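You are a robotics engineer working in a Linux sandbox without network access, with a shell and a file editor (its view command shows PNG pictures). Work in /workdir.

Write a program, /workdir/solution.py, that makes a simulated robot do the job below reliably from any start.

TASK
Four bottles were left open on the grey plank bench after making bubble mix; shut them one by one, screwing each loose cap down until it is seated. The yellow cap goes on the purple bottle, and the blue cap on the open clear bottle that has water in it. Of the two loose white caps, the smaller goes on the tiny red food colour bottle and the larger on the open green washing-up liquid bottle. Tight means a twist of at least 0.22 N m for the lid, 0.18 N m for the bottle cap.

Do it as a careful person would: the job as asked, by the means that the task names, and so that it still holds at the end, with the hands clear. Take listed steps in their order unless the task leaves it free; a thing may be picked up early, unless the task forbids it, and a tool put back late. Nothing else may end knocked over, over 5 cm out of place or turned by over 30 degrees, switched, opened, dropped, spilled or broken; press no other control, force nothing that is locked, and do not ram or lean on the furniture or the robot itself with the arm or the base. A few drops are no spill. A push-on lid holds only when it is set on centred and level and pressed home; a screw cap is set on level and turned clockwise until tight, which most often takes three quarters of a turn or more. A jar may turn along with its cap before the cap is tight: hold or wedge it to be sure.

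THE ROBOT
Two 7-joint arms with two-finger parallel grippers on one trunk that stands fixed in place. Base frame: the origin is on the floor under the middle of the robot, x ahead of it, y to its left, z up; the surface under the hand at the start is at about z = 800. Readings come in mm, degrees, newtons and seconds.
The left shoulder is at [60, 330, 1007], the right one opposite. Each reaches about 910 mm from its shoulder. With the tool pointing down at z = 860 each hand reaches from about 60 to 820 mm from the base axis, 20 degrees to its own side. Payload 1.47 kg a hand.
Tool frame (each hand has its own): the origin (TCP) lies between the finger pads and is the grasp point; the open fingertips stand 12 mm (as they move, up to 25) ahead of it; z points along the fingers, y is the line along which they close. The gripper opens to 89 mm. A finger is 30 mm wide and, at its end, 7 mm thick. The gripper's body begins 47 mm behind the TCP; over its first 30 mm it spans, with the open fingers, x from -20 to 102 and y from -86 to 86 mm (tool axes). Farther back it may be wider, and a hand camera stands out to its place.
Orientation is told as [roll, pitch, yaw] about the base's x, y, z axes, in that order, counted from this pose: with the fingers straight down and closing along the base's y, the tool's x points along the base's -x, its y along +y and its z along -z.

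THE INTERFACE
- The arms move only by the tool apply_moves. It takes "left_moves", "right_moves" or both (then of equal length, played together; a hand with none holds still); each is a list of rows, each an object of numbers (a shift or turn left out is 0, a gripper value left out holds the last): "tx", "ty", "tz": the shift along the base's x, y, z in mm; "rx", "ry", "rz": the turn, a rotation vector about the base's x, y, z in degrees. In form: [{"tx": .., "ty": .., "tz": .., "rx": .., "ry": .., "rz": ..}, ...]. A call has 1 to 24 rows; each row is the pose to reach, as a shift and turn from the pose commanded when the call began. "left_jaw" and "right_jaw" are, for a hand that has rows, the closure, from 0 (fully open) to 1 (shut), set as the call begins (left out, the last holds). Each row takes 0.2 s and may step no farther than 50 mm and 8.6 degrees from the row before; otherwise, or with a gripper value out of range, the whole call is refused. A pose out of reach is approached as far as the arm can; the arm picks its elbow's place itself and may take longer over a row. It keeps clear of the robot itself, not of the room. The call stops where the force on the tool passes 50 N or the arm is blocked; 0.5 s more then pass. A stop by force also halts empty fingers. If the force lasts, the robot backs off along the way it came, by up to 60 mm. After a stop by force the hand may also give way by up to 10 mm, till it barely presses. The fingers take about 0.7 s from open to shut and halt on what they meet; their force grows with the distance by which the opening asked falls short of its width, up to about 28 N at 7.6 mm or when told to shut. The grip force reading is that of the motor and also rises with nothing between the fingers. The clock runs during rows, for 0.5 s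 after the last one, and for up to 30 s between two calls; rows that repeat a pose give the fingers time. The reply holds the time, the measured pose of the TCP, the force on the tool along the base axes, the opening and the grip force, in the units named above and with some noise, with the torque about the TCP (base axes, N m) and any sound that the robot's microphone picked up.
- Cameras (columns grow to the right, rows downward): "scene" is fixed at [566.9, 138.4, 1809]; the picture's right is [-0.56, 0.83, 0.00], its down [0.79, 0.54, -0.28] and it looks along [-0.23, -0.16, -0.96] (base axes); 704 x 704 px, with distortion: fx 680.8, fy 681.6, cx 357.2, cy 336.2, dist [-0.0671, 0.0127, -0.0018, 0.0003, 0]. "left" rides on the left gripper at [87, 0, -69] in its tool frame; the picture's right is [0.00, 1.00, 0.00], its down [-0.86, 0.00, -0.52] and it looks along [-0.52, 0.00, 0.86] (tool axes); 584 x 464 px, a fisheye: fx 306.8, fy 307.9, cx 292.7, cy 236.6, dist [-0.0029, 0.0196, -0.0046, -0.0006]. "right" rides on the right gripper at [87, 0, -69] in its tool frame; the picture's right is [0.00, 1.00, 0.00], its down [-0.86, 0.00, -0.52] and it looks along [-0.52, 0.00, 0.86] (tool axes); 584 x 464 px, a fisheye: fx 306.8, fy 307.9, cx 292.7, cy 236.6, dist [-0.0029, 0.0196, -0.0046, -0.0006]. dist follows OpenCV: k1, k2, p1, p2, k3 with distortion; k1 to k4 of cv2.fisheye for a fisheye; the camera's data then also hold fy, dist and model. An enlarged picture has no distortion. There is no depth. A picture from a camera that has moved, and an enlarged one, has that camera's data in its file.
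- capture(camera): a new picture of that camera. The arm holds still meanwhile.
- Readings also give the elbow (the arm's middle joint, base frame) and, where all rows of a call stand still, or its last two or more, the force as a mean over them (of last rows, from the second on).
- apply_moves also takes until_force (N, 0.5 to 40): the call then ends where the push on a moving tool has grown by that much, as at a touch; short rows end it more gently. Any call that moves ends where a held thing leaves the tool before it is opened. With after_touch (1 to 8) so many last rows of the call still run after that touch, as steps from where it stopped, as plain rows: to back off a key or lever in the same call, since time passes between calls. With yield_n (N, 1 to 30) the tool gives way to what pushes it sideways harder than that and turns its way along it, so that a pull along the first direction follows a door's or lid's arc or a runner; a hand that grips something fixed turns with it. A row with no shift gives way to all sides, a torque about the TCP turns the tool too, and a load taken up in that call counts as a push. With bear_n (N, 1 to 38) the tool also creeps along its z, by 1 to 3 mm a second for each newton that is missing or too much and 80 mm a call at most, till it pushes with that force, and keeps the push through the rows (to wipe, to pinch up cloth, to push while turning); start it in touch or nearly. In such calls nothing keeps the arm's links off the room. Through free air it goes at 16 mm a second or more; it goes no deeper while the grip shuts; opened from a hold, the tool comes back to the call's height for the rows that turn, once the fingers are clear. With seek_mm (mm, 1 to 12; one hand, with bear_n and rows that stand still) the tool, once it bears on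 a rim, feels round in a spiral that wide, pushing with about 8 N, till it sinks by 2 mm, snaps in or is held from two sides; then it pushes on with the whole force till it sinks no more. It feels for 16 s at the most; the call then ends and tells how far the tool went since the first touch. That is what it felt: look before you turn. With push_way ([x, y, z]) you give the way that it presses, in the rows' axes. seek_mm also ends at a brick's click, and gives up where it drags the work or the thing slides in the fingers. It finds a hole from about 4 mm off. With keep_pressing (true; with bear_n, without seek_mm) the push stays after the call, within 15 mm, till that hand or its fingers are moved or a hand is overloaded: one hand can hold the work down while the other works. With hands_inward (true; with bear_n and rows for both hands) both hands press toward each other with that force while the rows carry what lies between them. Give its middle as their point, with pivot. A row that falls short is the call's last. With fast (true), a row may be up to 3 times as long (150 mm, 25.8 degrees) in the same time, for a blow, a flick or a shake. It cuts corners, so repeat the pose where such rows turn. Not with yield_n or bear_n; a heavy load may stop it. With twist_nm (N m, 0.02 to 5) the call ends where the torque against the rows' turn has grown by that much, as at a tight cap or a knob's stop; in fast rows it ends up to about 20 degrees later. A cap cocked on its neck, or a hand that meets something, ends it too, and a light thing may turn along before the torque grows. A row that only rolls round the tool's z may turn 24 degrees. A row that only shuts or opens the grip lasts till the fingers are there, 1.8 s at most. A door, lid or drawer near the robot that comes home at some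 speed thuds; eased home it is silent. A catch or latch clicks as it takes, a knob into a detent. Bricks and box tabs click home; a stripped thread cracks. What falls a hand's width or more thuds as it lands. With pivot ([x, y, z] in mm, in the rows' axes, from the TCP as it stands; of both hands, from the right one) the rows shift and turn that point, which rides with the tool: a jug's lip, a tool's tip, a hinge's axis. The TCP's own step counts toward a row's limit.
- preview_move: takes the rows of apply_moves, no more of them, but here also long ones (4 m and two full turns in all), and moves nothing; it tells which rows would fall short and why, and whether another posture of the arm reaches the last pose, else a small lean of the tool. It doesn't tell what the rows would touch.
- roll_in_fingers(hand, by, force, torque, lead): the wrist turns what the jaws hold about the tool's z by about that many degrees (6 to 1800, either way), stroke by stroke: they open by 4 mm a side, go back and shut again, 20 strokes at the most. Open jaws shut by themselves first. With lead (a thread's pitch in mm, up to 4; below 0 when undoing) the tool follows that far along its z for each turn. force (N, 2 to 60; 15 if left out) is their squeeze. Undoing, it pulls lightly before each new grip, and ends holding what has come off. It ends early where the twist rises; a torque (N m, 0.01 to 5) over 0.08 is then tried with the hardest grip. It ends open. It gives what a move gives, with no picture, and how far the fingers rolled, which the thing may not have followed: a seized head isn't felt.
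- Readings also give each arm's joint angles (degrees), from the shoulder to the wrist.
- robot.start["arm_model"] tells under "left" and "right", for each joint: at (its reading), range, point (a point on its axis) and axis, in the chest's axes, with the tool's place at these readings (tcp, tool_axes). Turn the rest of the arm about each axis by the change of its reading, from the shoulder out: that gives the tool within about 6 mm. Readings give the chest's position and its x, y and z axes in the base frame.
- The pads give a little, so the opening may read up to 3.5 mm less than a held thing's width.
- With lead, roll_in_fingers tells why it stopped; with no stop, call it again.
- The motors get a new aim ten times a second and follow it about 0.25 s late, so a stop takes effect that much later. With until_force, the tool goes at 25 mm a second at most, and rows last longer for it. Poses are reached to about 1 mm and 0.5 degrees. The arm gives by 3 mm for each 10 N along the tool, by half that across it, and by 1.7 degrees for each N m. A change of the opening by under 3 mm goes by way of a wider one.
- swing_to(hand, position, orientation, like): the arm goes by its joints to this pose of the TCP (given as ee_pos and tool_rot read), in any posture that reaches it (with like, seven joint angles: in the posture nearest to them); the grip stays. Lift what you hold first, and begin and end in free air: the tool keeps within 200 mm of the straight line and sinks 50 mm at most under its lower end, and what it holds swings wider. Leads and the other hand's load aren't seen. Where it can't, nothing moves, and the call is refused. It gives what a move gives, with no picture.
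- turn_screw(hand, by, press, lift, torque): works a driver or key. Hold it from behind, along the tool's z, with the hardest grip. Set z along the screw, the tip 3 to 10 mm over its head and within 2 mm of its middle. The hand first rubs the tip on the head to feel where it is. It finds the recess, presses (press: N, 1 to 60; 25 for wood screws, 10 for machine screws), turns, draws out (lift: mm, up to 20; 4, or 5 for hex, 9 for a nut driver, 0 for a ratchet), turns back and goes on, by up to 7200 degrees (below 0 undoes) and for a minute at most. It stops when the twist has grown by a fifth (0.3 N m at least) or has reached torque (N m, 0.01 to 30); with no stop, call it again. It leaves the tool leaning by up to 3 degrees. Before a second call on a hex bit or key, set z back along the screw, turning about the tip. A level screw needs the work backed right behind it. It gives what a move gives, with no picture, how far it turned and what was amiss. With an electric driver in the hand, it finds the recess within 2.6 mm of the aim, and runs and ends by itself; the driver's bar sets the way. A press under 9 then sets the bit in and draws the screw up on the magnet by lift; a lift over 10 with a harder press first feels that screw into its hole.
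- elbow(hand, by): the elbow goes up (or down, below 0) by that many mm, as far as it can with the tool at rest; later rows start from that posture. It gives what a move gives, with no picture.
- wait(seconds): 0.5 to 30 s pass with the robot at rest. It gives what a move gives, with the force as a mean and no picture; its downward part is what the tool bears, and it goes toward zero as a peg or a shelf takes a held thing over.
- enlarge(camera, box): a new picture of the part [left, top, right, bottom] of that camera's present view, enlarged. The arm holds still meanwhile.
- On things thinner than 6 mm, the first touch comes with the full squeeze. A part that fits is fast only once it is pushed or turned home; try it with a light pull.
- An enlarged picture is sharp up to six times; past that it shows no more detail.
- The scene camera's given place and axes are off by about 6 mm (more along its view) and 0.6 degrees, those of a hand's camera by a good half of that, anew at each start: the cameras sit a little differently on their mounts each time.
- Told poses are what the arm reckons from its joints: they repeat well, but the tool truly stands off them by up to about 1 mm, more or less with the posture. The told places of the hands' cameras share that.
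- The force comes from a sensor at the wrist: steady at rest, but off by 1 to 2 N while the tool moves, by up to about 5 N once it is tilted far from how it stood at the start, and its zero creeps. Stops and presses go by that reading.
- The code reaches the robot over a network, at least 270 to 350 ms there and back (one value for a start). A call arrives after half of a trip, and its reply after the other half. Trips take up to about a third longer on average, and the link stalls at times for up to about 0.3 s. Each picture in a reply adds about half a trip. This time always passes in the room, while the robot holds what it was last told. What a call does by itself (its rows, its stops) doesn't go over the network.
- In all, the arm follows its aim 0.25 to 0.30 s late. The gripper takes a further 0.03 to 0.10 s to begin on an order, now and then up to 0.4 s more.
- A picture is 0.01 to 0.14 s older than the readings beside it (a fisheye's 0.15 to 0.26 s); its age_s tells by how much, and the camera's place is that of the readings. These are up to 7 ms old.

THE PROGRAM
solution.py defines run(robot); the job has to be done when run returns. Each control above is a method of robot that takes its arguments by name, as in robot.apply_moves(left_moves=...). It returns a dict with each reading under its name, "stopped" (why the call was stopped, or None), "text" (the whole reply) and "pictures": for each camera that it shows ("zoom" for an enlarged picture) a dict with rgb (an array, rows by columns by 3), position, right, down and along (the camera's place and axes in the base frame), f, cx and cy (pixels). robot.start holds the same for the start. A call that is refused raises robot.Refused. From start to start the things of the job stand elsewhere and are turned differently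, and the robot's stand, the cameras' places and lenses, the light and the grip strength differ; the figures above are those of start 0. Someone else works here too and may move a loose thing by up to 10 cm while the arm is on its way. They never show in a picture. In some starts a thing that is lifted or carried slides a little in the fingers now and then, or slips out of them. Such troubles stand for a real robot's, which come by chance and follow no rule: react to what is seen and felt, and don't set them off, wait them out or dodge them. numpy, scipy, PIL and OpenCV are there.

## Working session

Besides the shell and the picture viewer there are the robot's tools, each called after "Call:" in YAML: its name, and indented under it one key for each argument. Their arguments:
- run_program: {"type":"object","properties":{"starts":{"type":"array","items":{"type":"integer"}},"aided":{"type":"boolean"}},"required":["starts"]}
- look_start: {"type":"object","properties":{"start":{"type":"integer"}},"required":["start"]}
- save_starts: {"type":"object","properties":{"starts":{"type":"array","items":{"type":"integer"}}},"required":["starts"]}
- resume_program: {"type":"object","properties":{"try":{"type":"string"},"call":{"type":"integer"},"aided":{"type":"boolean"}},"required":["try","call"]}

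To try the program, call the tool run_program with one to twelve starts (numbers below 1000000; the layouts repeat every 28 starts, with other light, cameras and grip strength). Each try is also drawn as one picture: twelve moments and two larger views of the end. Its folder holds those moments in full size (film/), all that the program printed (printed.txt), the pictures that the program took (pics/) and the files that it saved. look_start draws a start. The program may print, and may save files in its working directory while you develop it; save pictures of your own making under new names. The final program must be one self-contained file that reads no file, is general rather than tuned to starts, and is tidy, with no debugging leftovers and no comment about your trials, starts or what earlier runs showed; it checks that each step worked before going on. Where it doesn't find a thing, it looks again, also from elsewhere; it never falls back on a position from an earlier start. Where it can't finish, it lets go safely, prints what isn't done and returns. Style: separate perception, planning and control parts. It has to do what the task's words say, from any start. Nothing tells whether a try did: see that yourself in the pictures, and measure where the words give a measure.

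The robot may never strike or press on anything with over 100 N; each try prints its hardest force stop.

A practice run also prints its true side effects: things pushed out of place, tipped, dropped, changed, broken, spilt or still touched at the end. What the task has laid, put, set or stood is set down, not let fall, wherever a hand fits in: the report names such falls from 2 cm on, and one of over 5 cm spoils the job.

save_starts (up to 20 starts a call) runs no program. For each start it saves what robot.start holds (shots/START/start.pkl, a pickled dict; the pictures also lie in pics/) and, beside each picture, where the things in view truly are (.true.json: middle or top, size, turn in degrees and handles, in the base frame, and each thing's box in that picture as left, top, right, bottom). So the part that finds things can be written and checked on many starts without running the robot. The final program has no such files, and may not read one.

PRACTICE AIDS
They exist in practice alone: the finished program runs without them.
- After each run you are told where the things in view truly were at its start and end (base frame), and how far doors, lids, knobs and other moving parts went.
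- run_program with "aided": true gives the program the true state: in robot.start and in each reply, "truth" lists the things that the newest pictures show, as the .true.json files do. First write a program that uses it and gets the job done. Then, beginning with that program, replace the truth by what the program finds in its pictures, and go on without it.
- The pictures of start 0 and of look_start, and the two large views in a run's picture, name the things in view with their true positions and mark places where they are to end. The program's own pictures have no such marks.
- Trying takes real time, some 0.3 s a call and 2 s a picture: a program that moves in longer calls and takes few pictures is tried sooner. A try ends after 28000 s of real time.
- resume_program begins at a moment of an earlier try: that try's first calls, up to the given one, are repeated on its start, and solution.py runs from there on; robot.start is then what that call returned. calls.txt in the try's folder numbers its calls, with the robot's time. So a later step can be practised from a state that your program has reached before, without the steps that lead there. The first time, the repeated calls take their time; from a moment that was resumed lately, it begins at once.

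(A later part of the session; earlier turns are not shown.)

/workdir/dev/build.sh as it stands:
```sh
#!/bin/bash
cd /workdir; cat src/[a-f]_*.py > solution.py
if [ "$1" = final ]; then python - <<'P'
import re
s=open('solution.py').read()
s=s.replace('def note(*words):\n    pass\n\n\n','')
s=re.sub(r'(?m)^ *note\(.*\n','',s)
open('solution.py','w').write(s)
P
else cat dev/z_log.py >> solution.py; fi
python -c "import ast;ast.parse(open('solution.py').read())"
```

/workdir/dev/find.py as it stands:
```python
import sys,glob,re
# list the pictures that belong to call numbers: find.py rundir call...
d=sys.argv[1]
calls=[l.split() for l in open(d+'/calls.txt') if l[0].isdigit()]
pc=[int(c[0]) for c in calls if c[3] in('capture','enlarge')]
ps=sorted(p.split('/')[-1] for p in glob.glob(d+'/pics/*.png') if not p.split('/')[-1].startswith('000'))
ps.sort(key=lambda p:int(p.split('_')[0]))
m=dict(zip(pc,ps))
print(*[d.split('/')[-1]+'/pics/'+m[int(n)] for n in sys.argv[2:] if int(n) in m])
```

Call:
run_program:
  starts: [1008,1009,1010,1011,1012,1013,1014,1015,1016,1017,1018,1019]

```text
start 1008: the program ran to its end; ended at 631 s after 425 calls; force stops 0; side effects: none; picture: runs/032_start1008/film.png
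truly, at the start (base frame, mm): food colour bottle middle [627.0, 134.0, 836.0], turned 72.0 degrees; washing-up liquid bottle middle [489.0, 98.0, 881.0], turned 94.0 degrees; empty plastic bottle middle [497.0, -138.0, 892.0], turned 15.0 degrees; bubble mix bottle middle [488.0, -300.0, 866.0], turned -113.0 degrees; lid middle [390.0, 60.0, 808.0], turned -90.0 degrees; lid middle [390.0, 200.0, 808.0], turned -90.0 degrees; lid middle [390.0, -90.0, 808.0], turned -90.0 degrees; bottle cap middle [390.0, -230.0, 807.0], turned -90.0 degrees
truly, at the end (base frame, mm): food colour bottle middle [628.0, 131.0, 836.0], turned 70.0 degrees; washing-up liquid bottle middle [490.0, 97.0, 881.0], turned 81.0 degrees; empty plastic bottle middle [498.0, -139.0, 892.0], turned 14.0 degrees; bubble mix bottle middle [488.0, -303.0, 866.0], turned -124.0 degrees; lid middle [488.0, -303.0, 929.0], turned -22.0 degrees; bottle cap middle [498.0, -139.0, 979.0], turned -143.0 degrees; bottle base middle [605.0, 500.0, 812.0], turned -80.0 degrees; sponge middle [610.0, -550.0, 816.0]; lid middle [490.0, 97.0, 959.0], turned 5.0 degrees
truly, parts that move: air pump dial turns from 0 (shut) to 90 (open) degrees: 0 at the start, 0 to 0 on the way, 0 at the end
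The yellow cap turned 270 degrees, to a twist of 0.31 N m.
The blue cap turned 353 degrees, to a twist of 0.26 N m.
The small white cap turned 265 degrees, to a twist of 0.31 N m.
The large white cap turned 277 degrees, to a twist of 0.28 N m.
Setback: swing_to was refused: it found no way there; nothing moved.
All four bottles are shut tight.

start 1009: the program ran to its end; ended at 675 s after 435 calls; force stops 0; side effects: none; picture: runs/032_start1009/film.png
truly, at the start (base frame, mm): food colour bottle middle [487.0, 115.0, 836.0], turned 9.0 degrees; washing-up liquid bottle middle [577.0, -11.0, 881.0], turned -81.0 degrees; empty plastic bottle middle [672.0, -27.0, 892.0], turned 94.0 degrees; bubble mix bottle middle [588.0, -241.0, 866.0], turned 66.0 degrees; lid middle [440.0, 60.0, 808.0], turned -90.0 degrees; lid middle [440.0, 200.0, 808.0], turned -90.0 degrees; lid middle [440.0, -90.0, 808.0], turned -90.0 degrees; bottle cap middle [440.0, -230.0, 807.0], turned -90.0 degrees
truly, at the end (base frame, mm): food colour bottle middle [488.0, 115.0, 836.0], turned 9.0 degrees; washing-up liquid bottle middle [576.0, -11.0, 881.0], turned -84.0 degrees; empty plastic bottle middle [673.0, -24.0, 892.0], turned 84.0 degrees; bubble mix bottle middle [588.0, -238.0, 866.0], turned 67.0 degrees; lid middle [588.0, -238.0, 929.0], turned -42.0 degrees; bottle base middle [655.0, 500.0, 812.0], turned -80.0 degrees; sponge middle [660.0, -550.0, 816.0]
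truly, parts that move: air pump dial turns from 0 (shut) to 90 (open) degrees: 0 at the start, 0 to 0 on the way, 0 at the end
The yellow cap turned 260 degrees, to a twist of 0.30 N m.
The blue cap turned 362 degrees, to a twist of 0.27 N m.
The small white cap turned 264 degrees, to a twist of 0.32 N m.
The large white cap turned 266 degrees, to a twist of 0.30 N m.
All four bottles are shut tight.

start 1010: the program ran to its end; ended at 568 s after 395 calls; force stops 0; side effects: none; picture: runs/032_start1010/film.png
truly, at the start (base frame, mm): food colour bottle middle [574.0, 210.0, 836.0], turned -22.0 degrees; washing-up liquid bottle middle [652.0, 35.0, 881.0], turned 17.0 degrees; empty plastic bottle middle [498.0, -18.0, 892.0], turned 136.0 degrees; bubble mix bottle middle [492.0, -239.0, 866.0], turned 69.0 degrees; lid middle [390.0, -90.0, 808.0], turned -90.0 degrees; bottle cap middle [390.0, -230.0, 807.0], turned -90.0 degrees; lid middle [390.0, 60.0, 808.0], turned -90.0 degrees; lid middle [390.0, 200.0, 808.0], turned -90.0 degrees
truly, at the end (base frame, mm): food colour bottle middle [573.0, 212.0, 836.0], turned -22.0 degrees; washing-up liquid bottle middle [633.0, 49.0, 881.0], turned 17.0 degrees; empty plastic bottle middle [498.0, -16.0, 892.0], turned 135.0 degrees; bubble mix bottle middle [493.0, -237.0, 866.0], turned 68.0 degrees; lid middle [493.0, -237.0, 929.0], turned -63.0 degrees; bottle base middle [605.0, 500.0, 812.0], turned -80.0 degrees; sponge middle [610.0, -550.0, 816.0]; lid middle [573.0, 212.0, 869.0], turned 78.0 degrees
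truly, parts that move: air pump dial turns from 0 (shut) to 90 (open) degrees: 0 at the start, 0 to 0 on the way, 0 at the end
The yellow cap turned 261 degrees, to a twist of 0.30 N m.
The blue cap turned 354 degrees, to a twist of 0.26 N m.
The small white cap turned 261 degrees, to a twist of 0.30 N m.
The large white cap turned 266 degrees, to a twist of 0.30 N m.
All four bottles are shut tight.

start 1011: the program ran to its end; ended at 615 s after 426 calls; force stops 0; side effects: none; picture: runs/032_start1011/film.png
truly, at the start (base frame, mm): food colour bottle middle [782.0, 219.0, 836.0], turned 152.0 degrees; washing-up liquid bottle middle [771.0, 92.0, 881.0], turned 137.0 degrees; empty plastic bottle middle [604.0, -40.0, 892.0], turned 32.0 degrees; bubble mix bottle middle [594.0, -275.0, 866.0], turned -19.0 degrees; bottle cap middle [490.0, -180.0, 807.0], turned -90.0 degrees; lid middle [490.0, -40.0, 808.0], turned -90.0 degrees; lid middle [490.0, 110.0, 808.0], turned -90.0 degrees
truly, at the end (base frame, mm): food colour bottle middle [782.0, 219.0, 836.0], turned 153.0 degrees; washing-up liquid bottle middle [774.0, 94.0, 881.0], turned 136.0 degrees; empty plastic bottle middle [605.0, -40.0, 892.0], turned 33.0 degrees; bubble mix bottle middle [595.0, -273.0, 866.0], turned -19.0 degrees; lid middle [595.0, -273.0, 929.0], turned -37.0 degrees
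truly, parts that move: air pump dial turns from 0 (shut) to 90 (open) degrees: 0 at the start, 0 to 0 on the way, 0 at the end
The yellow cap turned 260 degrees, to a twist of 0.30 N m.
The blue cap turned 352 degrees, to a twist of 0.27 N m.
The small white cap turned 261 degrees, to a twist of 0.31 N m.
The large white cap turned 268 degrees, to a twist of 0.31 N m.
All four bottles are shut tight.

start 1012: the program ran to its end; ended at 654 s after 429 calls; force stops 0; side effects: none; picture: runs/032_start1012/film.png
truly, at the start (base frame, mm): food colour bottle middle [659.0, 131.0, 836.0], turned 142.0 degrees; washing-up liquid bottle middle [516.0, -54.0, 881.0], turned -76.0 degrees; empty plastic bottle middle [653.0, -75.0, 892.0], turned -94.0 degrees; bubble mix bottle middle [630.0, -244.0, 866.0], turned -26.0 degrees; lid middle [440.0, 10.0, 808.0], turned -90.0 degrees; lid middle [440.0, 150.0, 808.0], turned -90.0 degrees; bottle cap middle [440.0, -280.0, 807.0], turned -90.0 degrees; lid middle [440.0, -140.0, 808.0], turned -90.0 degrees
truly, at the end (base frame, mm): food colour bottle middle [659.0, 129.0, 836.0], turned 142.0 degrees; washing-up liquid bottle middle [517.0, -55.0, 881.0], turned -76.0 degrees; empty plastic bottle middle [654.0, -82.0, 892.0], turned -95.0 degrees; bubble mix bottle middle [630.0, -244.0, 866.0], turned -26.0 degrees; lid middle [630.0, -244.0, 929.0], turned 25.0 degrees; bottle base middle [655.0, 450.0, 812.0], turned -80.0 degrees; sponge middle [660.0, -600.0, 816.0]
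truly, parts that move: air pump dial turns from 0 (shut) to 90 (open) degrees: 0 at the start, 0 to 0 on the way, 0 at the end
The yellow cap turned 259 degrees, to a twist of 0.30 N m.
The blue cap turned 352 degrees, to a twist of 0.26 N m.
The small white cap turned 262 degrees, to a twist of 0.30 N m.
The large white cap turned 268 degrees, to a twist of 0.30 N m.
All four bottles are shut tight.

start 1013: the program ran to its end; ended at 647 s after 456 calls; force stops 0; side effects: none; picture: runs/032_start1013/film.png
truly, at the start (base frame, mm): food colour bottle middle [721.0, 170.0, 836.0], turned 70.0 degrees; washing-up liquid bottle middle [716.0, 48.0, 881.0], turned 102.0 degrees; empty plastic bottle middle [577.0, -131.0, 892.0], turned -53.0 degrees; bubble mix bottle middle [591.0, -308.0, 866.0], turned -41.0 degrees; lid middle [490.0, 60.0, 808.0], turned -90.0 degrees; lid middle [490.0, 200.0, 808.0], turned -90.0 degrees; bottle cap middle [490.0, -230.0, 807.0], turned -90.0 degrees; lid middle [490.0, -90.0, 808.0], turned -90.0 degrees
truly, at the end (base frame, mm): food colour bottle middle [723.0, 172.0, 836.0], turned 70.0 degrees; washing-up liquid bottle middle [717.0, 50.0, 881.0], turned 92.0 degrees; empty plastic bottle middle [576.0, -129.0, 892.0], turned -66.0 degrees; bubble mix bottle middle [589.0, -306.0, 866.0], turned -52.0 degrees; lid middle [589.0, -306.0, 929.0], turned -106.0 degrees; bottle cap middle [576.0, -129.0, 979.0], turned -167.0 degrees
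truly, parts that move: air pump dial turns from 0 (shut) to 90 (open) degrees: 0 at the start, 0 to 0 on the way, 0 at the end
The yellow cap turned 270 degrees, to a twist of 0.30 N m.
The blue cap turned 367 degrees, to a twist of 0.28 N m.
The small white cap turned 260 degrees, to a twist of 0.30 N m.
The large white cap turned 279 degrees, to a twist of 0.31 N m.
All four bottles are shut tight.

start 1014: the program ran to its end; ended at 760 s after 543 calls; force stops 0; side effects: none; picture: runs/032_start1014/film.png
truly, at the start (base frame, mm): food colour bottle middle [740.0, 220.0, 836.0], turned 71.0 degrees; washing-up liquid bottle middle [727.0, -9.0, 881.0], turned -30.0 degrees; empty plastic bottle middle [634.0, -68.0, 892.0], turned 93.0 degrees; bubble mix bottle middle [672.0, -266.0, 866.0], turned -75.0 degrees; bottle cap middle [440.0, -230.0, 807.0], turned -90.0 degrees; lid middle [440.0, -90.0, 808.0], turned -90.0 degrees; bottle base middle [655.0, 500.0, 812.0], turned -80.0 degrees
truly, at the end (base frame, mm): food colour bottle middle [741.0, 229.0, 836.0], turned 76.0 degrees; washing-up liquid bottle middle [736.0, -6.0, 881.0], turned -16.0 degrees; empty plastic bottle middle [634.0, -70.0, 892.0], turned 94.0 degrees; bubble mix bottle middle [672.0, -266.0, 866.0], turned -74.0 degrees; lid middle [672.0, -266.0, 929.0], turned -17.0 degrees; bottle base middle [655.0, 500.0, 812.0], turned -80.0 degrees; sponge middle [660.0, -550.0, 816.0]
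truly, parts that move: air pump dial turns from 0 (shut) to 90 (open) degrees: 0 at the start, 0 to 0 on the way, 0 at the end; hand pump plunger slides from 0 (shut) to 50 (open) mm: -0 at the start, -0 to -0 on the way, -0 at the end
The yellow cap turned 260 degrees, to a twist of 0.30 N m.
The blue cap turned 355 degrees, to a twist of 0.29 N m.
Setback: the red bottle is no longer seen at [743. 225.].
Setback: the red bottle is no longer seen at [742. 226.].
Setback: the small white cap does not get tight.
Setback: the green bottle is no longer seen at [637. 143.].
Setback: swing_to was refused: it found no way there; nothing moved.
The large white cap turned 265 degrees, to a twist of 0.30 N m.
The small white cap turned 262 degrees, to a twist of 0.32 N m.
All four bottles are shut tight.

start 1015: the program ran to its end; ended at 621 s after 411 calls; force stops 0; side effects: none; picture: runs/032_start1015/film.png
truly, at the start (base frame, mm): food colour bottle middle [570.0, 84.0, 836.0], turned -112.0 degrees; washing-up liquid bottle middle [700.0, 34.0, 881.0], turned -42.0 degrees; empty plastic bottle middle [638.0, -80.0, 892.0], turned 159.0 degrees; bubble mix bottle middle [576.0, -269.0, 866.0], turned -150.0 degrees; lid middle [440.0, 150.0, 808.0], turned -90.0 degrees; lid middle [440.0, 10.0, 808.0], turned -90.0 degrees; lid middle [440.0, -140.0, 808.0], turned -90.0 degrees; bottle cap middle [440.0, -280.0, 807.0], turned -90.0 degrees
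truly, at the end (base frame, mm): food colour bottle middle [572.0, 83.0, 836.0], turned -112.0 degrees; washing-up liquid bottle middle [703.0, 30.0, 881.0], turned -42.0 degrees; empty plastic bottle middle [637.0, -80.0, 892.0], turned 151.0 degrees; bubble mix bottle middle [576.0, -269.0, 866.0], turned -150.0 degrees; lid middle [576.0, -269.0, 929.0], turned -9.0 degrees; bottle base middle [655.0, 450.0, 812.0], turned -80.0 degrees; sponge middle [660.0, -600.0, 816.0]
truly, parts that move: air pump dial turns from 0 (shut) to 90 (open) degrees: 0 at the start, 0 to 0 on the way, 0 at the end
The yellow cap turned 260 degrees, to a twist of 0.31 N m.
The blue cap turned 363 degrees, to a twist of 0.27 N m.
The small white cap turned 264 degrees, to a twist of 0.31 N m.
The large white cap turned 267 degrees, to a twist of 0.30 N m.
All four bottles are shut tight.

start 1016: the program ran to its end; ended at 501 s after 376 calls; force stops 0; side effects: none; picture: runs/032_start1016/film.png
truly, at the start (base frame, mm): food colour bottle middle [660.0, 146.0, 836.0], turned 63.0 degrees; washing-up liquid bottle middle [638.0, 53.0, 881.0], turned 78.0 degrees; empty plastic bottle middle [640.0, -96.0, 892.0], turned -124.0 degrees; bubble mix bottle middle [635.0, -243.0, 866.0], turned -112.0 degrees; lid middle [440.0, 200.0, 808.0], turned -90.0 degrees; bottle cap middle [440.0, -230.0, 807.0], turned -90.0 degrees; lid middle [440.0, 60.0, 808.0], turned -90.0 degrees; lid middle [440.0, -90.0, 808.0], turned -90.0 degrees
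truly, at the end (base frame, mm): food colour bottle middle [660.0, 145.0, 836.0], turned 62.0 degrees; washing-up liquid bottle middle [637.0, 52.0, 881.0], turned 77.0 degrees; empty plastic bottle middle [640.0, -96.0, 892.0], turned -122.0 degrees; bubble mix bottle middle [637.0, -244.0, 866.0], turned -112.0 degrees; lid middle [637.0, -244.0, 929.0], turned -14.0 degrees; bottle base middle [655.0, 500.0, 812.0], turned -80.0 degrees; sponge middle [660.0, -550.0, 816.0]
truly, parts that move: air pump dial turns from 0 (shut) to 90 (open) degrees: 0 at the start, 0 to 0 on the way, 0 at the end
The yellow cap turned 263 degrees, to a twist of 0.31 N m.
The blue cap turned 354 degrees, to a twist of 0.26 N m.
The small white cap turned 262 degrees, to a twist of 0.31 N m.
The large white cap turned 266 degrees, to a twist of 0.31 N m.
All four bottles are shut tight.

start 1017: the program ran to its end; ended at 586 s after 391 calls; force stops 0; side effects: none; picture: runs/032_start1017/film.png
truly, at the start (base frame, mm): food colour bottle middle [572.0, 295.0, 836.0], turned -33.0 degrees; washing-up liquid bottle middle [444.0, 104.0, 881.0], turned 88.0 degrees; empty plastic bottle middle [615.0, -46.0, 892.0], turned 6.0 degrees; bubble mix bottle middle [576.0, -246.0, 866.0], turned 18.0 degrees; lid middle [390.0, -90.0, 808.0], turned -90.0 degrees; bottle cap middle [390.0, -230.0, 807.0], turned -90.0 degrees; lid middle [390.0, 60.0, 808.0], turned -90.0 degrees; lid middle [390.0, 200.0, 808.0], turned -90.0 degrees
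truly, at the end (base frame, mm): food colour bottle middle [574.0, 295.0, 836.0], turned -33.0 degrees; washing-up liquid bottle middle [446.0, 107.0, 881.0], turned 90.0 degrees; empty plastic bottle middle [614.0, -46.0, 892.0], turned 6.0 degrees; bubble mix bottle middle [576.0, -247.0, 866.0], turned 16.0 degrees; lid middle [576.0, -247.0, 929.0], turned -19.0 degrees; lid middle [574.0, 295.0, 869.0], turned 46.0 degrees; bottle base middle [605.0, 500.0, 812.0], turned -80.0 degrees; sponge middle [610.0, -550.0, 816.0]; lid middle [446.0, 107.0, 959.0], turned -8.0 degrees; bottomless bottle middle [725.0, 400.0, 880.0], turned -60.0 degrees
truly, parts that move: air pump dial turns from 0 (shut) to 90 (open) degrees: 0 at the start, 0 to 0 on the way, 0 at the end
The yellow cap turned 263 degrees, to a twist of 0.32 N m.
The blue cap turned 352 degrees, to a twist of 0.26 N m.
The small white cap turned 261 degrees, to a twist of 0.30 N m.
The large white cap turned 266 degrees, to a twist of 0.30 N m.
All four bottles are shut tight.

start 1018: the program ran to its end; ended at 586 s after 394 calls; force stops 0; side effects: none; picture: runs/032_start1018/film.png
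truly, at the start (base frame, mm): food colour bottle middle [614.0, 266.0, 836.0], turned 77.0 degrees; washing-up liquid bottle middle [612.0, 119.0, 881.0], turned 51.0 degrees; empty plastic bottle middle [658.0, -70.0, 892.0], turned -38.0 degrees; bubble mix bottle middle [599.0, -224.0, 866.0], turned -116.0 degrees; lid middle [390.0, 200.0, 808.0], turned -90.0 degrees; lid middle [390.0, 60.0, 808.0], turned -90.0 degrees; bottle cap middle [390.0, -230.0, 807.0], turned -90.0 degrees; lid middle [390.0, -90.0, 808.0], turned -90.0 degrees
truly, at the end (base frame, mm): food colour bottle middle [617.0, 264.0, 836.0], turned 76.0 degrees; washing-up liquid bottle middle [613.0, 117.0, 881.0], turned 50.0 degrees; empty plastic bottle middle [661.0, -71.0, 892.0], turned -36.0 degrees; bubble mix bottle middle [600.0, -224.0, 866.0], turned -116.0 degrees; bottle base middle [605.0, 500.0, 812.0], turned -80.0 degrees; sponge middle [610.0, -550.0, 816.0]; lid middle [600.0, -224.0, 929.0], turned -15.0 degrees; lid middle [617.0, 264.0, 869.0], turned 41.0 degrees; bottomless bottle middle [725.0, 400.0, 880.0], turned -60.0 degrees
truly, parts that move: air pump dial turns from 0 (shut) to 90 (open) degrees: 0 at the start, 0 to 0 on the way, 0 at the end; hand pump plunger slides from 0 (shut) to 50 (open) mm: -0 at the start, -0 to -0 on the way, -0 at the end
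The yellow cap turned 262 degrees, to a twist of 0.32 N m.
The blue cap turned 358 degrees, to a twist of 0.28 N m.
The small white cap turned 262 degrees, to a twist of 0.32 N m.
The large white cap turned 266 degrees, to a twist of 0.30 N m.
All four bottles are shut tight.

start 1019: the program ran to its end; ended at 709 s after 477 calls; force stops 0; side effects: none; picture: runs/032_start1019/film.png
truly, at the start (base frame, mm): food colour bottle middle [662.0, 120.0, 836.0], turned -173.0 degrees; washing-up liquid bottle middle [500.0, -15.0, 881.0], turned -137.0 degrees; empty plastic bottle middle [648.0, -49.0, 892.0], turned -84.0 degrees; bubble mix bottle middle [662.0, -268.0, 866.0], turned -79.0 degrees; bottle base middle [655.0, 500.0, 812.0], turned -80.0 degrees; bottle cap middle [440.0, -230.0, 807.0], turned -90.0 degrees; lid middle [440.0, -90.0, 808.0], turned -90.0 degrees
truly, at the end (base frame, mm): food colour bottle middle [663.0, 120.0, 836.0], turned -173.0 degrees; washing-up liquid bottle middle [499.0, -15.0, 881.0], turned -137.0 degrees; empty plastic bottle middle [654.0, -42.0, 892.0], turned -98.0 degrees; bubble mix bottle middle [662.0, -269.0, 866.0], turned -79.0 degrees; lid middle [662.0, -269.0, 929.0], turned 96.0 degrees; bottle base middle [655.0, 500.0, 812.0], turned -80.0 degrees; sponge middle [660.0, -550.0, 816.0]
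truly, parts that move: air pump dial turns from 0 (shut) to 90 (open) degrees: 0 at the start, 0 to 0 on the way, 0 at the end
The yellow cap turned 260 degrees, to a twist of 0.30 N m.
The blue cap turned 368 degrees, to a twist of 0.25 N m.
The small white cap turned 262 degrees, to a twist of 0.31 N m.
The large white cap turned 265 degrees, to a twist of 0.30 N m.
All four bottles are shut tight.
```

View /workdir/runs/032_start1014/film.png

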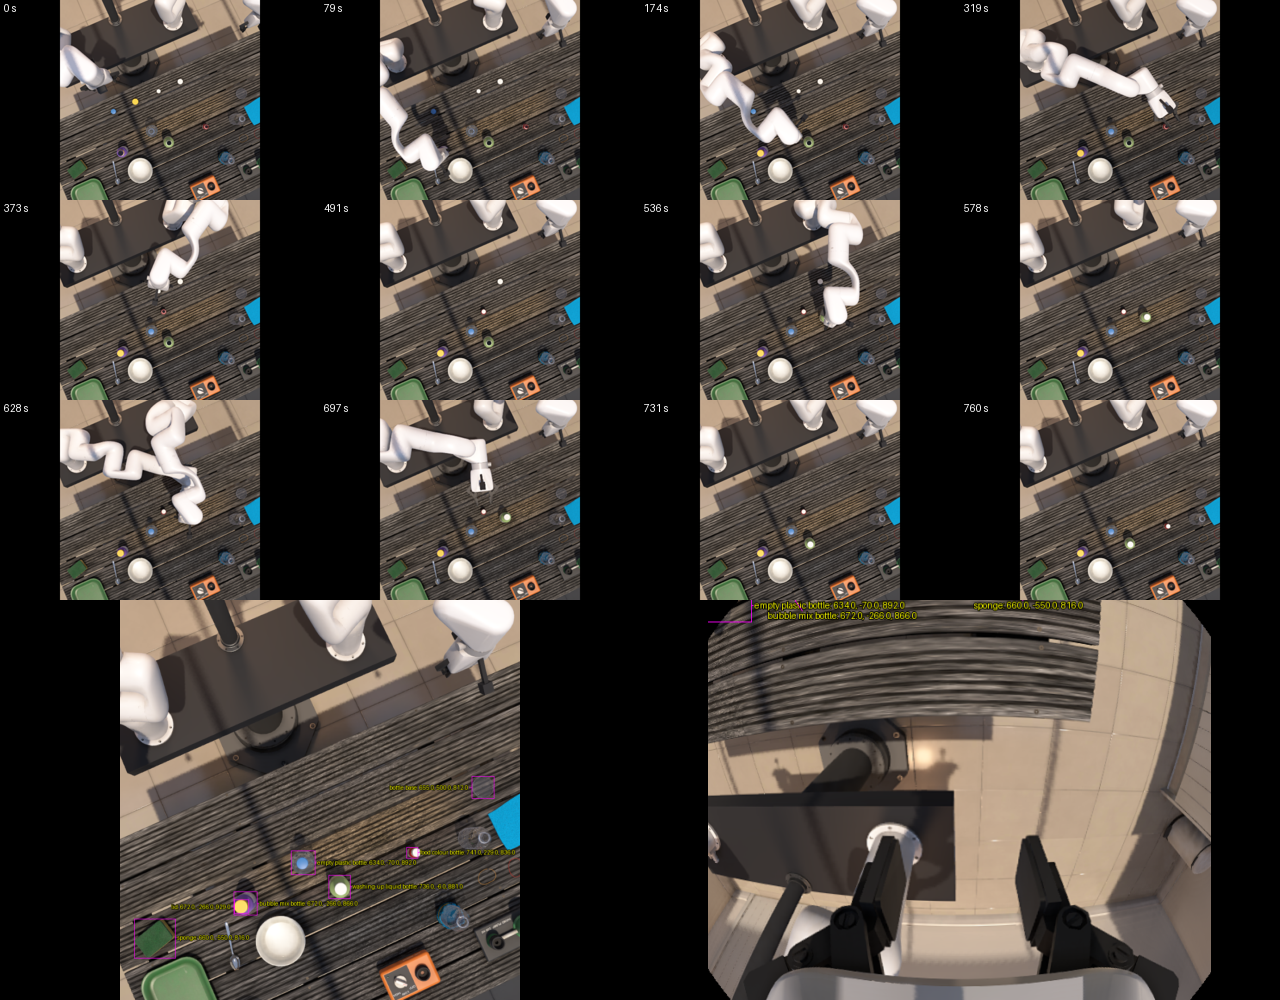

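```bash
cd /workdir && ls runs/032_start1014 runs/032_start1014/film; sed -n 215,420p runs/032_start1014/calls.txt | cut -c1-150
```

```text
runs/032_start1014:
calls.txt
film
film.png
pics
printed.txt
solution.py

runs/032_start1014/film:
00_0s.png
01_79s.png
02_174s.png
03_319s.png
04_373s.png
05_491s.png
06_536s.png
07_578s.png
08_628s.png
09_697s.png
10_731s.png
11_760s.png
215 288.3 s capture
216 288.7 s enlarge
217 290.1 s apply_moves
218 293.6 s apply_moves
219 295.1 s apply_moves
220 296.7 s apply_moves
221 299.6 s apply_moves
222 303.2 s swing_to
223 303.5 s capture
224 307.6 s swing_to
225 307.9 s capture
226 308.4 s capture
227 308.9 s enlarge
228 312.5 s swing_to
229 312.8 s capture
230 313.3 s capture
231 314.1 s enlarge
232 318.8 s swing_to
233 319.1 s capture
234 319.6 s capture
235 320.0 s enlarge
236 320.6 s enlarge
237 324.0 s swing_to
238 324.3 s capture
239 324.8 s capture
240 325.7 s enlarge
241 331.0 s swing_to
242 331.3 s capture
243 331.8 s capture
244 334.2 s apply_moves
245 334.5 s capture
246 335.0 s enlarge
247 336.4 s apply_moves
248 336.6 s capture
249 338.4 s apply_moves
250 339.9 s apply_moves
251 340.9 s apply_moves
252 345.5 s apply_moves
253 347.3 s apply_moves
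254 348.5 s apply_moves
255 349.7 s apply_moves
256 351.4 s apply_moves
257 354.4 s apply_moves
258 358.1 s swing_to
259 358.4 s capture
260 362.1 s apply_moves
261 362.4 s capture
262 362.9 s capture
263 365.3 s apply_moves
264 365.6 s capture
265 366.0 s enlarge
266 368.8 s apply_moves
267 369.1 s capture
268 369.6 s enlarge
269 371.3 s apply_moves
270 373.0 s apply_moves
271 373.3 s capture
272 373.8 s capture
273 375.9 s apply_moves
274 376.2 s capture
275 376.7 s enlarge
276 378.2 s apply_moves
277 379.7 s apply_moves
278 379.9 s capture
279 380.4 s enlarge
280 381.6 s apply_moves
281 383.5 s apply_moves
282 385.4 s apply_moves
283 385.6 s capture
284 386.1 s capture
285 387.9 s apply_moves
286 388.2 s capture
287 388.7 s enlarge
288 389.2 s capture
289 389.6 s enlarge
290 391.0 s apply_moves
291 392.6 s apply_moves
292 393.6 s apply_moves
293 394.8 s apply_moves
294 396.2 s apply_moves
295 397.2 s apply_moves
296 398.4 s apply_moves
297 399.8 s apply_moves
298 400.8 s apply_moves
299 402.0 s apply_moves
300 403.3 s apply_moves
301 404.3 s apply_moves
302 405.5 s apply_moves
303 406.9 s apply_moves
304 407.9 s apply_moves
305 409.1 s apply_moves
306 410.5 s apply_moves
307 411.5 s apply_moves
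308 412.7 s apply_moves
309 414.5 s apply_moves
310 414.8 s capture
311 415.2 s enlarge
312 416.6 s apply_moves
313 418.0 s apply_moves
314 418.3 s capture
315 418.7 s enlarge
316 420.5 s apply_moves
317 423.9 s apply_moves
318 424.2 s capture
319 429.9 s swing_to
320 430.2 s capture
321 432.7 s apply_moves
322 433.0 s capture
323 433.4 s enlarge
324 434.8 s apply_moves
325 435.1 s capture
326 437.1 s apply_moves
327 439.0 s apply_moves
328 442.8 s apply_moves
329 443.1 s capture
330 444.9 s apply_moves
331 445.2 s capture
332 445.6 s enlarge
333 447.4 s apply_moves
334 448.6 s apply_moves
335 451.0 s apply_moves
336 452.2 s apply_moves
337 453.9 s apply_moves
338 455.3 s apply_moves
339 457.9 s apply_moves
340 459.5 s apply_moves
341 461.3 s apply_moves
342 462.5 s apply_moves
343 463.7 s apply_moves
344 465.0 s apply_moves
345 466.2 s apply_moves
346 467.6 s apply_moves
347 468.8 s apply_moves
348 470.0 s apply_moves
349 471.2 s apply_moves
350 472.4 s apply_moves
351 473.6 s apply_moves
352 474.9 s apply_moves
353 476.8 s apply_moves
354 480.4 s apply_moves
355 481.8 s apply_moves
356 483.4 s apply_moves
357 486.5 s apply_moves
358 490.7 s swing_to
359 491.0 s capture
360 495.5 s swing_to
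361 495.8 s capture
362 496.2 s capture
363 498.2 s apply_moves
364 498.5 s capture
365 499.0 s enlarge
366 500.9 s apply_moves
367 501.2 s capture
368 503.2 s apply_moves
369 505.1 s apply_moves
370 506.1 s apply_moves
371 509.5 s apply_moves
372 510.8 s apply_moves
373 512.0 s apply_moves
374 513.2 s apply_moves
375 514.9 s apply_moves
376 517.2 s apply_moves
377 520.7 s swing_to
378 521.0 s capture
379 524.5 s apply_moves
380 524.7 s capture
381 525.2 s capture
382 525.8 s enlarge
383 529.1 s apply_moves
384 529.4 s capture
385 529.9 s capture
386 531.0 s enlarge
387 535.3 s apply_moves
388 535.6 s capture
389 536.1 s capture
390 537.5 s apply_moves
391 537.8 s capture
392 538.2 s enlarge
393 541.1 s apply_moves
394 541.4 s capture
395 541.8 s enlarge
396 544.1 s apply_moves
397 544.4 s capture
398 544.9 s capture
399 547.1 s apply_moves
400 547.4 s capture
401 547.9 s enlarge
402 549.4 s apply_moves
403 550.9 s apply_moves
404 551.1 s capture
405 551.6 s enlarge
406 552.8 s apply_moves
407 554.8 s apply_moves
408 556.0 s apply_moves
409 556.3 s capture
410 556.8 s capture
411 558.9 s apply_moves
412 559.2 s capture
413 559.6 s enlarge
414 560.2 s capture
415 560.6 s enlarge
416 562.0 s apply_moves
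417 563.6 s apply_moves
418 564.6 s apply_moves
419 565.9 s apply_moves
420 567.6 s apply_moves
```

```bash
cd /workdir && dev/build.sh
```

```text
(no output)
```

Call:
resume_program:
  try: "032_start1014"
  call: 1
  aided: true

```text
start 1014: the program ran to its end; ended at 689 s after 493 calls; force stops 0; side effects: none; picture: runs/033_start1014/film.png
truly, at the start (base frame, mm): food colour bottle middle [740.0, 220.0, 836.0], turned 71.0 degrees; washing-up liquid bottle middle [727.0, -9.0, 881.0], turned -30.0 degrees; empty plastic bottle middle [634.0, -68.0, 892.0], turned 93.0 degrees; bubble mix bottle middle [672.0, -266.0, 866.0], turned -75.0 degrees; bottle cap middle [440.0, -230.0, 807.0], turned -90.0 degrees; lid middle [440.0, -90.0, 808.0], turned -90.0 degrees; bottle base middle [655.0, 500.0, 812.0], turned -80.0 degrees
truly, at the end (base frame, mm): food colour bottle middle [744.0, 226.0, 836.0], turned 70.0 degrees; washing-up liquid bottle middle [733.0, 4.0, 881.0], turned -7.0 degrees; empty plastic bottle middle [635.0, -69.0, 892.0], turned 95.0 degrees; bubble mix bottle middle [672.0, -266.0, 866.0], turned -74.0 degrees; lid middle [672.0, -266.0, 929.0], turned -17.0 degrees; bottle base middle [655.0, 500.0, 812.0], turned -80.0 degrees; sponge middle [660.0, -550.0, 816.0]
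truly, parts that move: air pump dial turns from 0 (shut) to 90 (open) degrees: 0 at the start, 0 to 0 on the way, 0 at the end; hand pump plunger slides from 0 (shut) to 50 (open) mm: -0 at the start, -0 to -0 on the way, -0 at the end
The yellow cap turned 260 degrees, to a twist of 0.31 N m.
The blue cap turned 355 degrees, to a twist of 0.27 N m.
Setback: the red bottle is no longer seen at [742. 225.].
Setback: the red bottle is no longer seen at [741. 225.].
The small white cap turned 269 degrees, to a twist of 0.31 N m.
The large white cap turned 267 degrees, to a twist of 0.31 N m.
All four bottles are shut tight.
```

```bash
cd /workdir && sed -n '/blue cap turned/,$p' runs/033_start1014/log.txt | grep -v 'regrip\|state' | cut -c1-190; python dev/find.py runs/032_start1014 226 227 230 231 331 332
```

```text
[210 285s] The blue cap turned 355 degrees, to a twist of 0.27 N m.
[213 286s] sight clear bottle (([636.3, -70.1]), 0.71) [635.9 -69.8] <cle [635. -69. 892.] y95.0 t0> <blu [635. -69. 979.] y-68.0 t0>
[220 302s] PLAN room red bottle right 18.0 [741.5 225.2 662.5 225.8]
[224 306s] gone right red bottle [741.5 225.2] <red [740. 220. 836.] y71.0 t0>
[224 306s] Setback: the red bottle is no longer seen at [742. 225.].
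[228 311s] search scene red bottle (([741.4, 225.3]), 0.88, ([0., 0., 1.])) None <red [740. 220. 836.] y71.0 t0>
[228 311s] PLAN room red bottle right 12.0 [741.4 225.3 662.8 234.2]
[232 317s] gone right red bottle [741.4 225.3] <red [740. 220. 836.] y71.0 t0>
[233 317s] Setback: the red bottle is no longer seen at [741. 225.].
[237 322s] search scene red bottle (([741.4, 225.3]), 0.89, ([0., 0., 1.])) None <red [740. 220. 836.] y71.0 t0>
[237 322s] PLAN room red bottle left 30.0 [741.4 225.3 562.4 35.3]
[243 332s] sight red bottle (([742.4, 219.5]), 0.64) [741.4 225.3] <red [740. 220. 836.] y71.0 t0>
[247 339s] holding 29.3 23.7 [ 0.2 -0.6 0.1] <red [740. 219. 837.] y71.0 t0>
[249 344s] carry [551.1 28.4 850. ] 29.3 <red [561.  35. 847.] y71.0 t0>
[251 348s] stood [551.1 27.9 839.1] <red [561.  35. 836.] y71.0 t0>
[256 356s] PLAN set red bottle left -45 -10 [119.6 -30.4]
[262 363s] sight red bottle (([561.3, 34.3]), 0.69) [562.5 35.3] <red [561.  35. 836.] y71.0 t0>
[265 366s] sight red bottle (([561.7, 34.6]), 0.75) [561.3 34.3] <red [561.  35. 836.] y71.0 t0>
[265 366s] neck [([561.5, 34.3]), ([561.6, 34.4])]
[272 373s] sight small white cap (([440.3, 60. ]), 0.95) [439.5 60.7] <whi [440.  60. 808.] y-90.0 t0>
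[276 377s] held 0.76 [-0.4 -0.1 20.8] [440.8 60. 828.8] 23.2 <whi [440.  60. 808.] y-90.0 t0>
[284 385s] sight red bottle (([561.4, 34.4]), 0.68) [561.7 34.6] <red [561.  35. 836.] y71.0 t0>
[286 385s] held 0.71 [-0.4 -0.1 20.5] [561.2 34.9 955. ] 23.2 <whi [561.  35. 934.] y-55.0 t0>
[290 390s] held 0.74 [-0.4 -0.1 20.8] [562.1 34.1 892.2] 23.2 <whi [562.  34. 872.] y-55.0 t0>
[290 390s] contact [ 0.4 -0.1 -9.6] [0.4 0. ] [ 0.3 -0.4 0.8] <whi [562.  34. 872.] y-55.0 t0> <red [562.  34. 837.] y71.0 t0>
[294 393s] sight red bottle (([561.1, 34.2]), 0.79) [561.8 34.3] <red [562.  34. 836.] y71.0 t0> <whi [562.  34. 871.] y-55.0 t0>
[297 399s] PLAN screw red bottle left -12.0 [561.1 34.2] [ 36. -24.]
[302 408s] sight red bottle (([566.1, 32.1]), 0.75) [561.1 34.2] <red [562.  34. 836.] y71.0 t0> <whi [562.  34. 871.] y-55.0 t0>
[306 415s] holding 29.5 23.4 [ 0.5 -0.4 0.2] <red [562.  35. 837.] y71.0 t0>
[311 420s] sight red bottle (([562.6, 32.6]), 0.88) [566.1 32.1] <red [562.  34. 837.] y71.0 t0> <whi [562.  34. 872.] y-55.0 t0>
[314 427s] turn 60 0.03 False 18.4 [-1.1 0.6 3.5] 0.08 <whi [562.  34. 871.] y-116.0 t0> <red [562.  34. 836.] y71.0 t0>
[318 434s] turn 120 0.03 False 17.3 [-1.1 1.  2.7] 0.1 <whi [562.  34. 870.] y-176.0 t0> <red [562.  34. 837.] y71.0 t0>
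[322 441s] turn 180 0.03 False 17.8 [-1.  1.9 -0.2] 0.09 <whi [562.  34. 870.] y124.0 t0> <red [562.  34. 837.] y71.0 t0>
[326 448s] turn 240 0.03 False 17.1 [-0.3 1.3 -0.6] 0.13 <whi [562.  34. 869.] y63.0 t0> <red [562.  34. 837.] y70.0 t0>
[330 453s] turn 249 0.03 True 17.0 [-0.6 0.4 -0.2] 0.28 <whi [562.  34. 869.] y54.0 t1> <red [562.  34. 837.] y71.0 t1>
[331 455s] turn 255 0.23 True 16.9 [-0.8 -0.1 -0.1] -0.09 <whi [562.  34. 869.] y49.0 t1> <red [562.  34. 837.] y70.0 t1>
[332 456s] turn 257 0.25 True 16.9 [-0.5 -0.3 -0.1] -0.13 <whi [562.  34. 869.] y47.0 t1> <red [562.  34. 837.] y70.0 t1>
[333 457s] turn 259 0.27 True 16.9 [-0.5 -0.1 -0.2] -0.15 <whi [562.  34. 869.] y45.0 t1> <red [562.  34. 837.] y70.0 t1>
[334 458s] turn 261 0.27 True 16.9 [-0.7 -0.4 -0.3] -0.14 <whi [562.  34. 869.] y43.0 t1> <red [562.  34. 837.] y68.0 t1>
[335 459s] turn 263 0.27 True 16.9 [-2.  0. -0.4] -0.09 <whi [562.  34. 869.] y41.0 t1> <red [562.  34. 837.] y66.0 t1>
[336 461s] turn 265 0.27 True 16.9 [-1.1 -0.4 -0.5] -0.13 <whi [562.  34. 869.] y40.0 t1> <red [562.  34. 837.] y65.0 t1>
[337 462s] turn 267 0.29 True 16.9 [-0.8 0.2 -0.1] -0.19 <whi [562.  34. 869.] y37.0 t1> <red [562.  34. 837.] y64.0 t1>
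[338 463s] turn 269 0.31 True 17.0 [-1.9 -0.1 -0.1] -0.22 <whi [562.  34. 869.] y35.0 t0> <red [562.  34. 837.] y63.0 t0>
[339 464s] The small white cap turned 269 degrees, to a twist of 0.31 N m.
[342 466s] sight red bottle (([562.7, 32.8]), 0.92) [562.6 32.6] <red [562.  34. 837.] y64.0 t0> <whi [562.  34. 869.] y36.0 t0>
[349 482s] PLAN room green bottle left -66.0 [730.4 -6.9 636.4 142.8]
[355 489s] sight green bottle (([727.7, -12.2]), 0.62) [730.4 -6.9] <gre [727.  -9. 881.] y-30.0 t0>
[359 496s] holding 55.2 14.5 [ 0.4 -0.3 0.2] <gre [727.  -9. 881.] y-30.0 t0>
[361 501s] carry [633. 149.6 859.8] 54.5 <gre [642. 131. 882.] y-24.0 t0>
[363 503s] stood [632.9 149.5 859.1] <gre [641. 131. 881.] y-23.0 t0>
[369 511s] gone scene green bottle [636.4 142.7] <gre [641. 131. 881.] y-23.0 t0>
[371 511s] search scene green bottle (([642.2, 134.4]), 0.82, ([0., 0., 1.])) None <gre [641. 131. 881.] y-23.0 t0>
[371 511s] PLAN set green bottle left -19 -19 [ 71.4 -98.6]
[377 519s] sight green bottle (([641.6, 130.5]), 0.62) [642.2 134.4] <gre [641. 131. 881.] y-23.0 t0>
[380 523s] sight green bottle (([640.6, 130.3]), 0.62) [641.6 130.5] <gre [641. 131. 881.] y-23.0 t0>
[380 523s] neck [([641.3, 130.4]), ([640.8, 130.4])]
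[386 529s] sight large white cap (([439.4, 198.9]), 0.86) [438.3 202.3] <whi [440. 200. 808.] y-90.0 t0>
[390 533s] held 0.79 [ 0. -0.2 21. ] [439. 198.5 829. ] 31.2 <whi [440. 199. 808.] y-90.0 t0>
[398 540s] sight green bottle (([641., 130.]), 0.62) [640.6 130.3] <gre [641. 131. 881.] y-23.0 t0>
[400 540s] held 0.71 [ 0. -0.2 21.5] [ 640.6 130.1 1044.8] 31.2 <whi [ 643.  131. 1024.] y-90.0 t0>
[402 545s] contact [ 0.6 -0.  0. ] [ 0.6 -0.1] [ 0.2 -0.3 0.4] <whi [643. 131. 971.] y-90.0 t0> <gre [641. 131. 881.] y-23.0 t0>
[407 549s] held 0.58 [ 0. -0.2 21.5] [640.2 130.2 982.9] 31.2 <whi [642. 131. 962.] y-90.0 t0>
[407 549s] contact [-0.8 0.5 -9.6] [-0.9 -0.2] [ 0.1 -0.8 0.6] <whi [642. 131. 962.] y-90.0 t0> <gre [642. 131. 882.] y-23.0 t0>
[411 553s] sight green bottle (([640.3, 130.9]), 0.57) [640.2 130.4] <gre [642. 131. 881.] y-23.0 t0> <whi [642. 131. 961.] y-90.0 t0>
[414 558s] PLAN screw green bottle right -24.0 [640.3 130.9] [ 71.1 -98.9]
[419 565s] sight green bottle (([643.6, 130.6]), 0.89) [640.3 130.9] <gre [642. 131. 881.] y-23.0 t0> <whi [642. 131. 961.] y-90.0 t0>
[423 572s] holding 55.6 14.1 [-0.9 -0.5 0. ] <gre [642. 131. 881.] y-23.0 t0>
[428 577s] sight green bottle (([641.6, 128. ]), 0.56) [643.6 130.6] <gre [642. 131. 881.] y-23.0 t0> <whi [642. 132. 961.] y-90.0 t0>
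[431 588s] turn 170 0.04 False 17.2 [0.2 3.1 4.5] 0.01 <whi [642. 129. 960.] y100.0 t1> <gre [642. 130. 882.] y-23.0 t1>
[436 599s] turn 246 0.04 True 15.2 [-0.1 0.4 0.4] 0.15 <whi [645. 129. 959.] y24.0 t1> <gre [644. 130. 882.] y-23.0 t1>
[437 600s] turn 252 0.14 True 15.1 [0.1 0.2 0.5] -0.11 <whi [645. 129. 959.] y18.0 t1> <gre [644. 130. 882.] y-24.0 t1>
[438 602s] turn 256 0.18 True 15.1 [0.1 0.1 0.4] -0.13 <whi [645. 129. 959.] y14.0 t1> <gre [644. 130. 882.] y-24.0 t1>
[439 603s] turn 259 0.21 True 15.0 [0.3 0.1 0.7] -0.16 <whi [645. 129. 959.] y11.0 t1> <gre [644. 130. 882.] y-24.0 t1>
[440 604s] turn 261 0.25 True 14.8 [ 0.1 -0.1 0.5] -0.17 <whi [645. 129. 959.] y9.0 t1> <gre [644. 130. 882.] y-24.0 t1>
[441 605s] turn 263 0.28 True 14.8 [0.8 0.9 0.5] -0.26 <whi [644. 128. 959.] y7.0 t1> <gre [643. 130. 882.] y-24.0 t1>
[442 606s] turn 265 0.29 True 14.8 [0.7 0.6 0.8] -0.29 <whi [644. 128. 959.] y5.0 t1> <gre [643. 130. 882.] y-24.0 t1>
[443 608s] turn 267 0.31 True 14.8 [0.4 0.3 0.3] -0.29 <whi [644. 129. 959.] y3.0 t1> <gre [643. 130. 882.] y-24.0 t1>
[444 609s] The large white cap turned 267 degrees, to a twist of 0.31 N m.
[447 610s] sight green bottle (([644.5, 128.7]), 0.64) [641.6 128. ] <gre [644. 130. 882.] y-23.0 t1> <whi [645. 129. 959.] y4.0 t1>
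[454 624s] PLAN back green bottle left -84.0 [643.5 130.6 733.8 -10.7]
[459 632s] sight green bottle (([642.8, 128.2]), 0.76) [643.5 130.6] <gre [642. 131. 881.] y-23.0 t0> <whi [642. 131. 959.] y4.0 t0>
[463 639s] holding 55.6 14.2 [0.2 0. 0.1] <gre [643. 131. 881.] y-23.0 t0>
[465 643s] carry [733.1 -3.4 858.2] 53.6 <gre [733.   3. 882.] y-7.0 t0>
[467 645s] stood [733.4 -3.3 857.8] <gre [733.   4. 881.] y-7.0 t0>
[473 654s] gone scene green bottle [733.8 -10.8] <gre [733.   4. 881.] y-7.0 t0>
[475 654s] search scene green bottle (([737.4,  6.2]), 0.84, ([0., 0., 1.])) 3.5 <gre [733.   4. 881.] y-7.0 t0>
[475 654s] PLAN back red bottle left -60.0 [566.1 32.2 745.1 222.2]
[480 665s] sight red bottle (([563.4, 31.3]), 0.75) [566.1 32.2] <red [562.  34. 836.] y64.0 t0> <whi [562.  34. 869.] y36.0 t0>
[484 670s] holding 29.5 23.8 [ 0.4 -0.3 0.1] <red [562.  35. 836.] y64.0 t0>
[486 676s] carry [738.5 233.8 849.9] 29.3 <red [744. 226. 847.] y70.0 t0>
[488 679s] stood [738.2 233.4 839.5] <red [744. 226. 836.] y70.0 t0>
[493 688s] All four bottles are shut tight.
032_start1014/pics/254_right.png 032_start1014/pics/255_zoom.png 032_start1014/pics/258_scene.png 032_start1014/pics/259_zoom.png 032_start1014/pics/361_right.png 032_start1014/pics/362_zoom.png
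```

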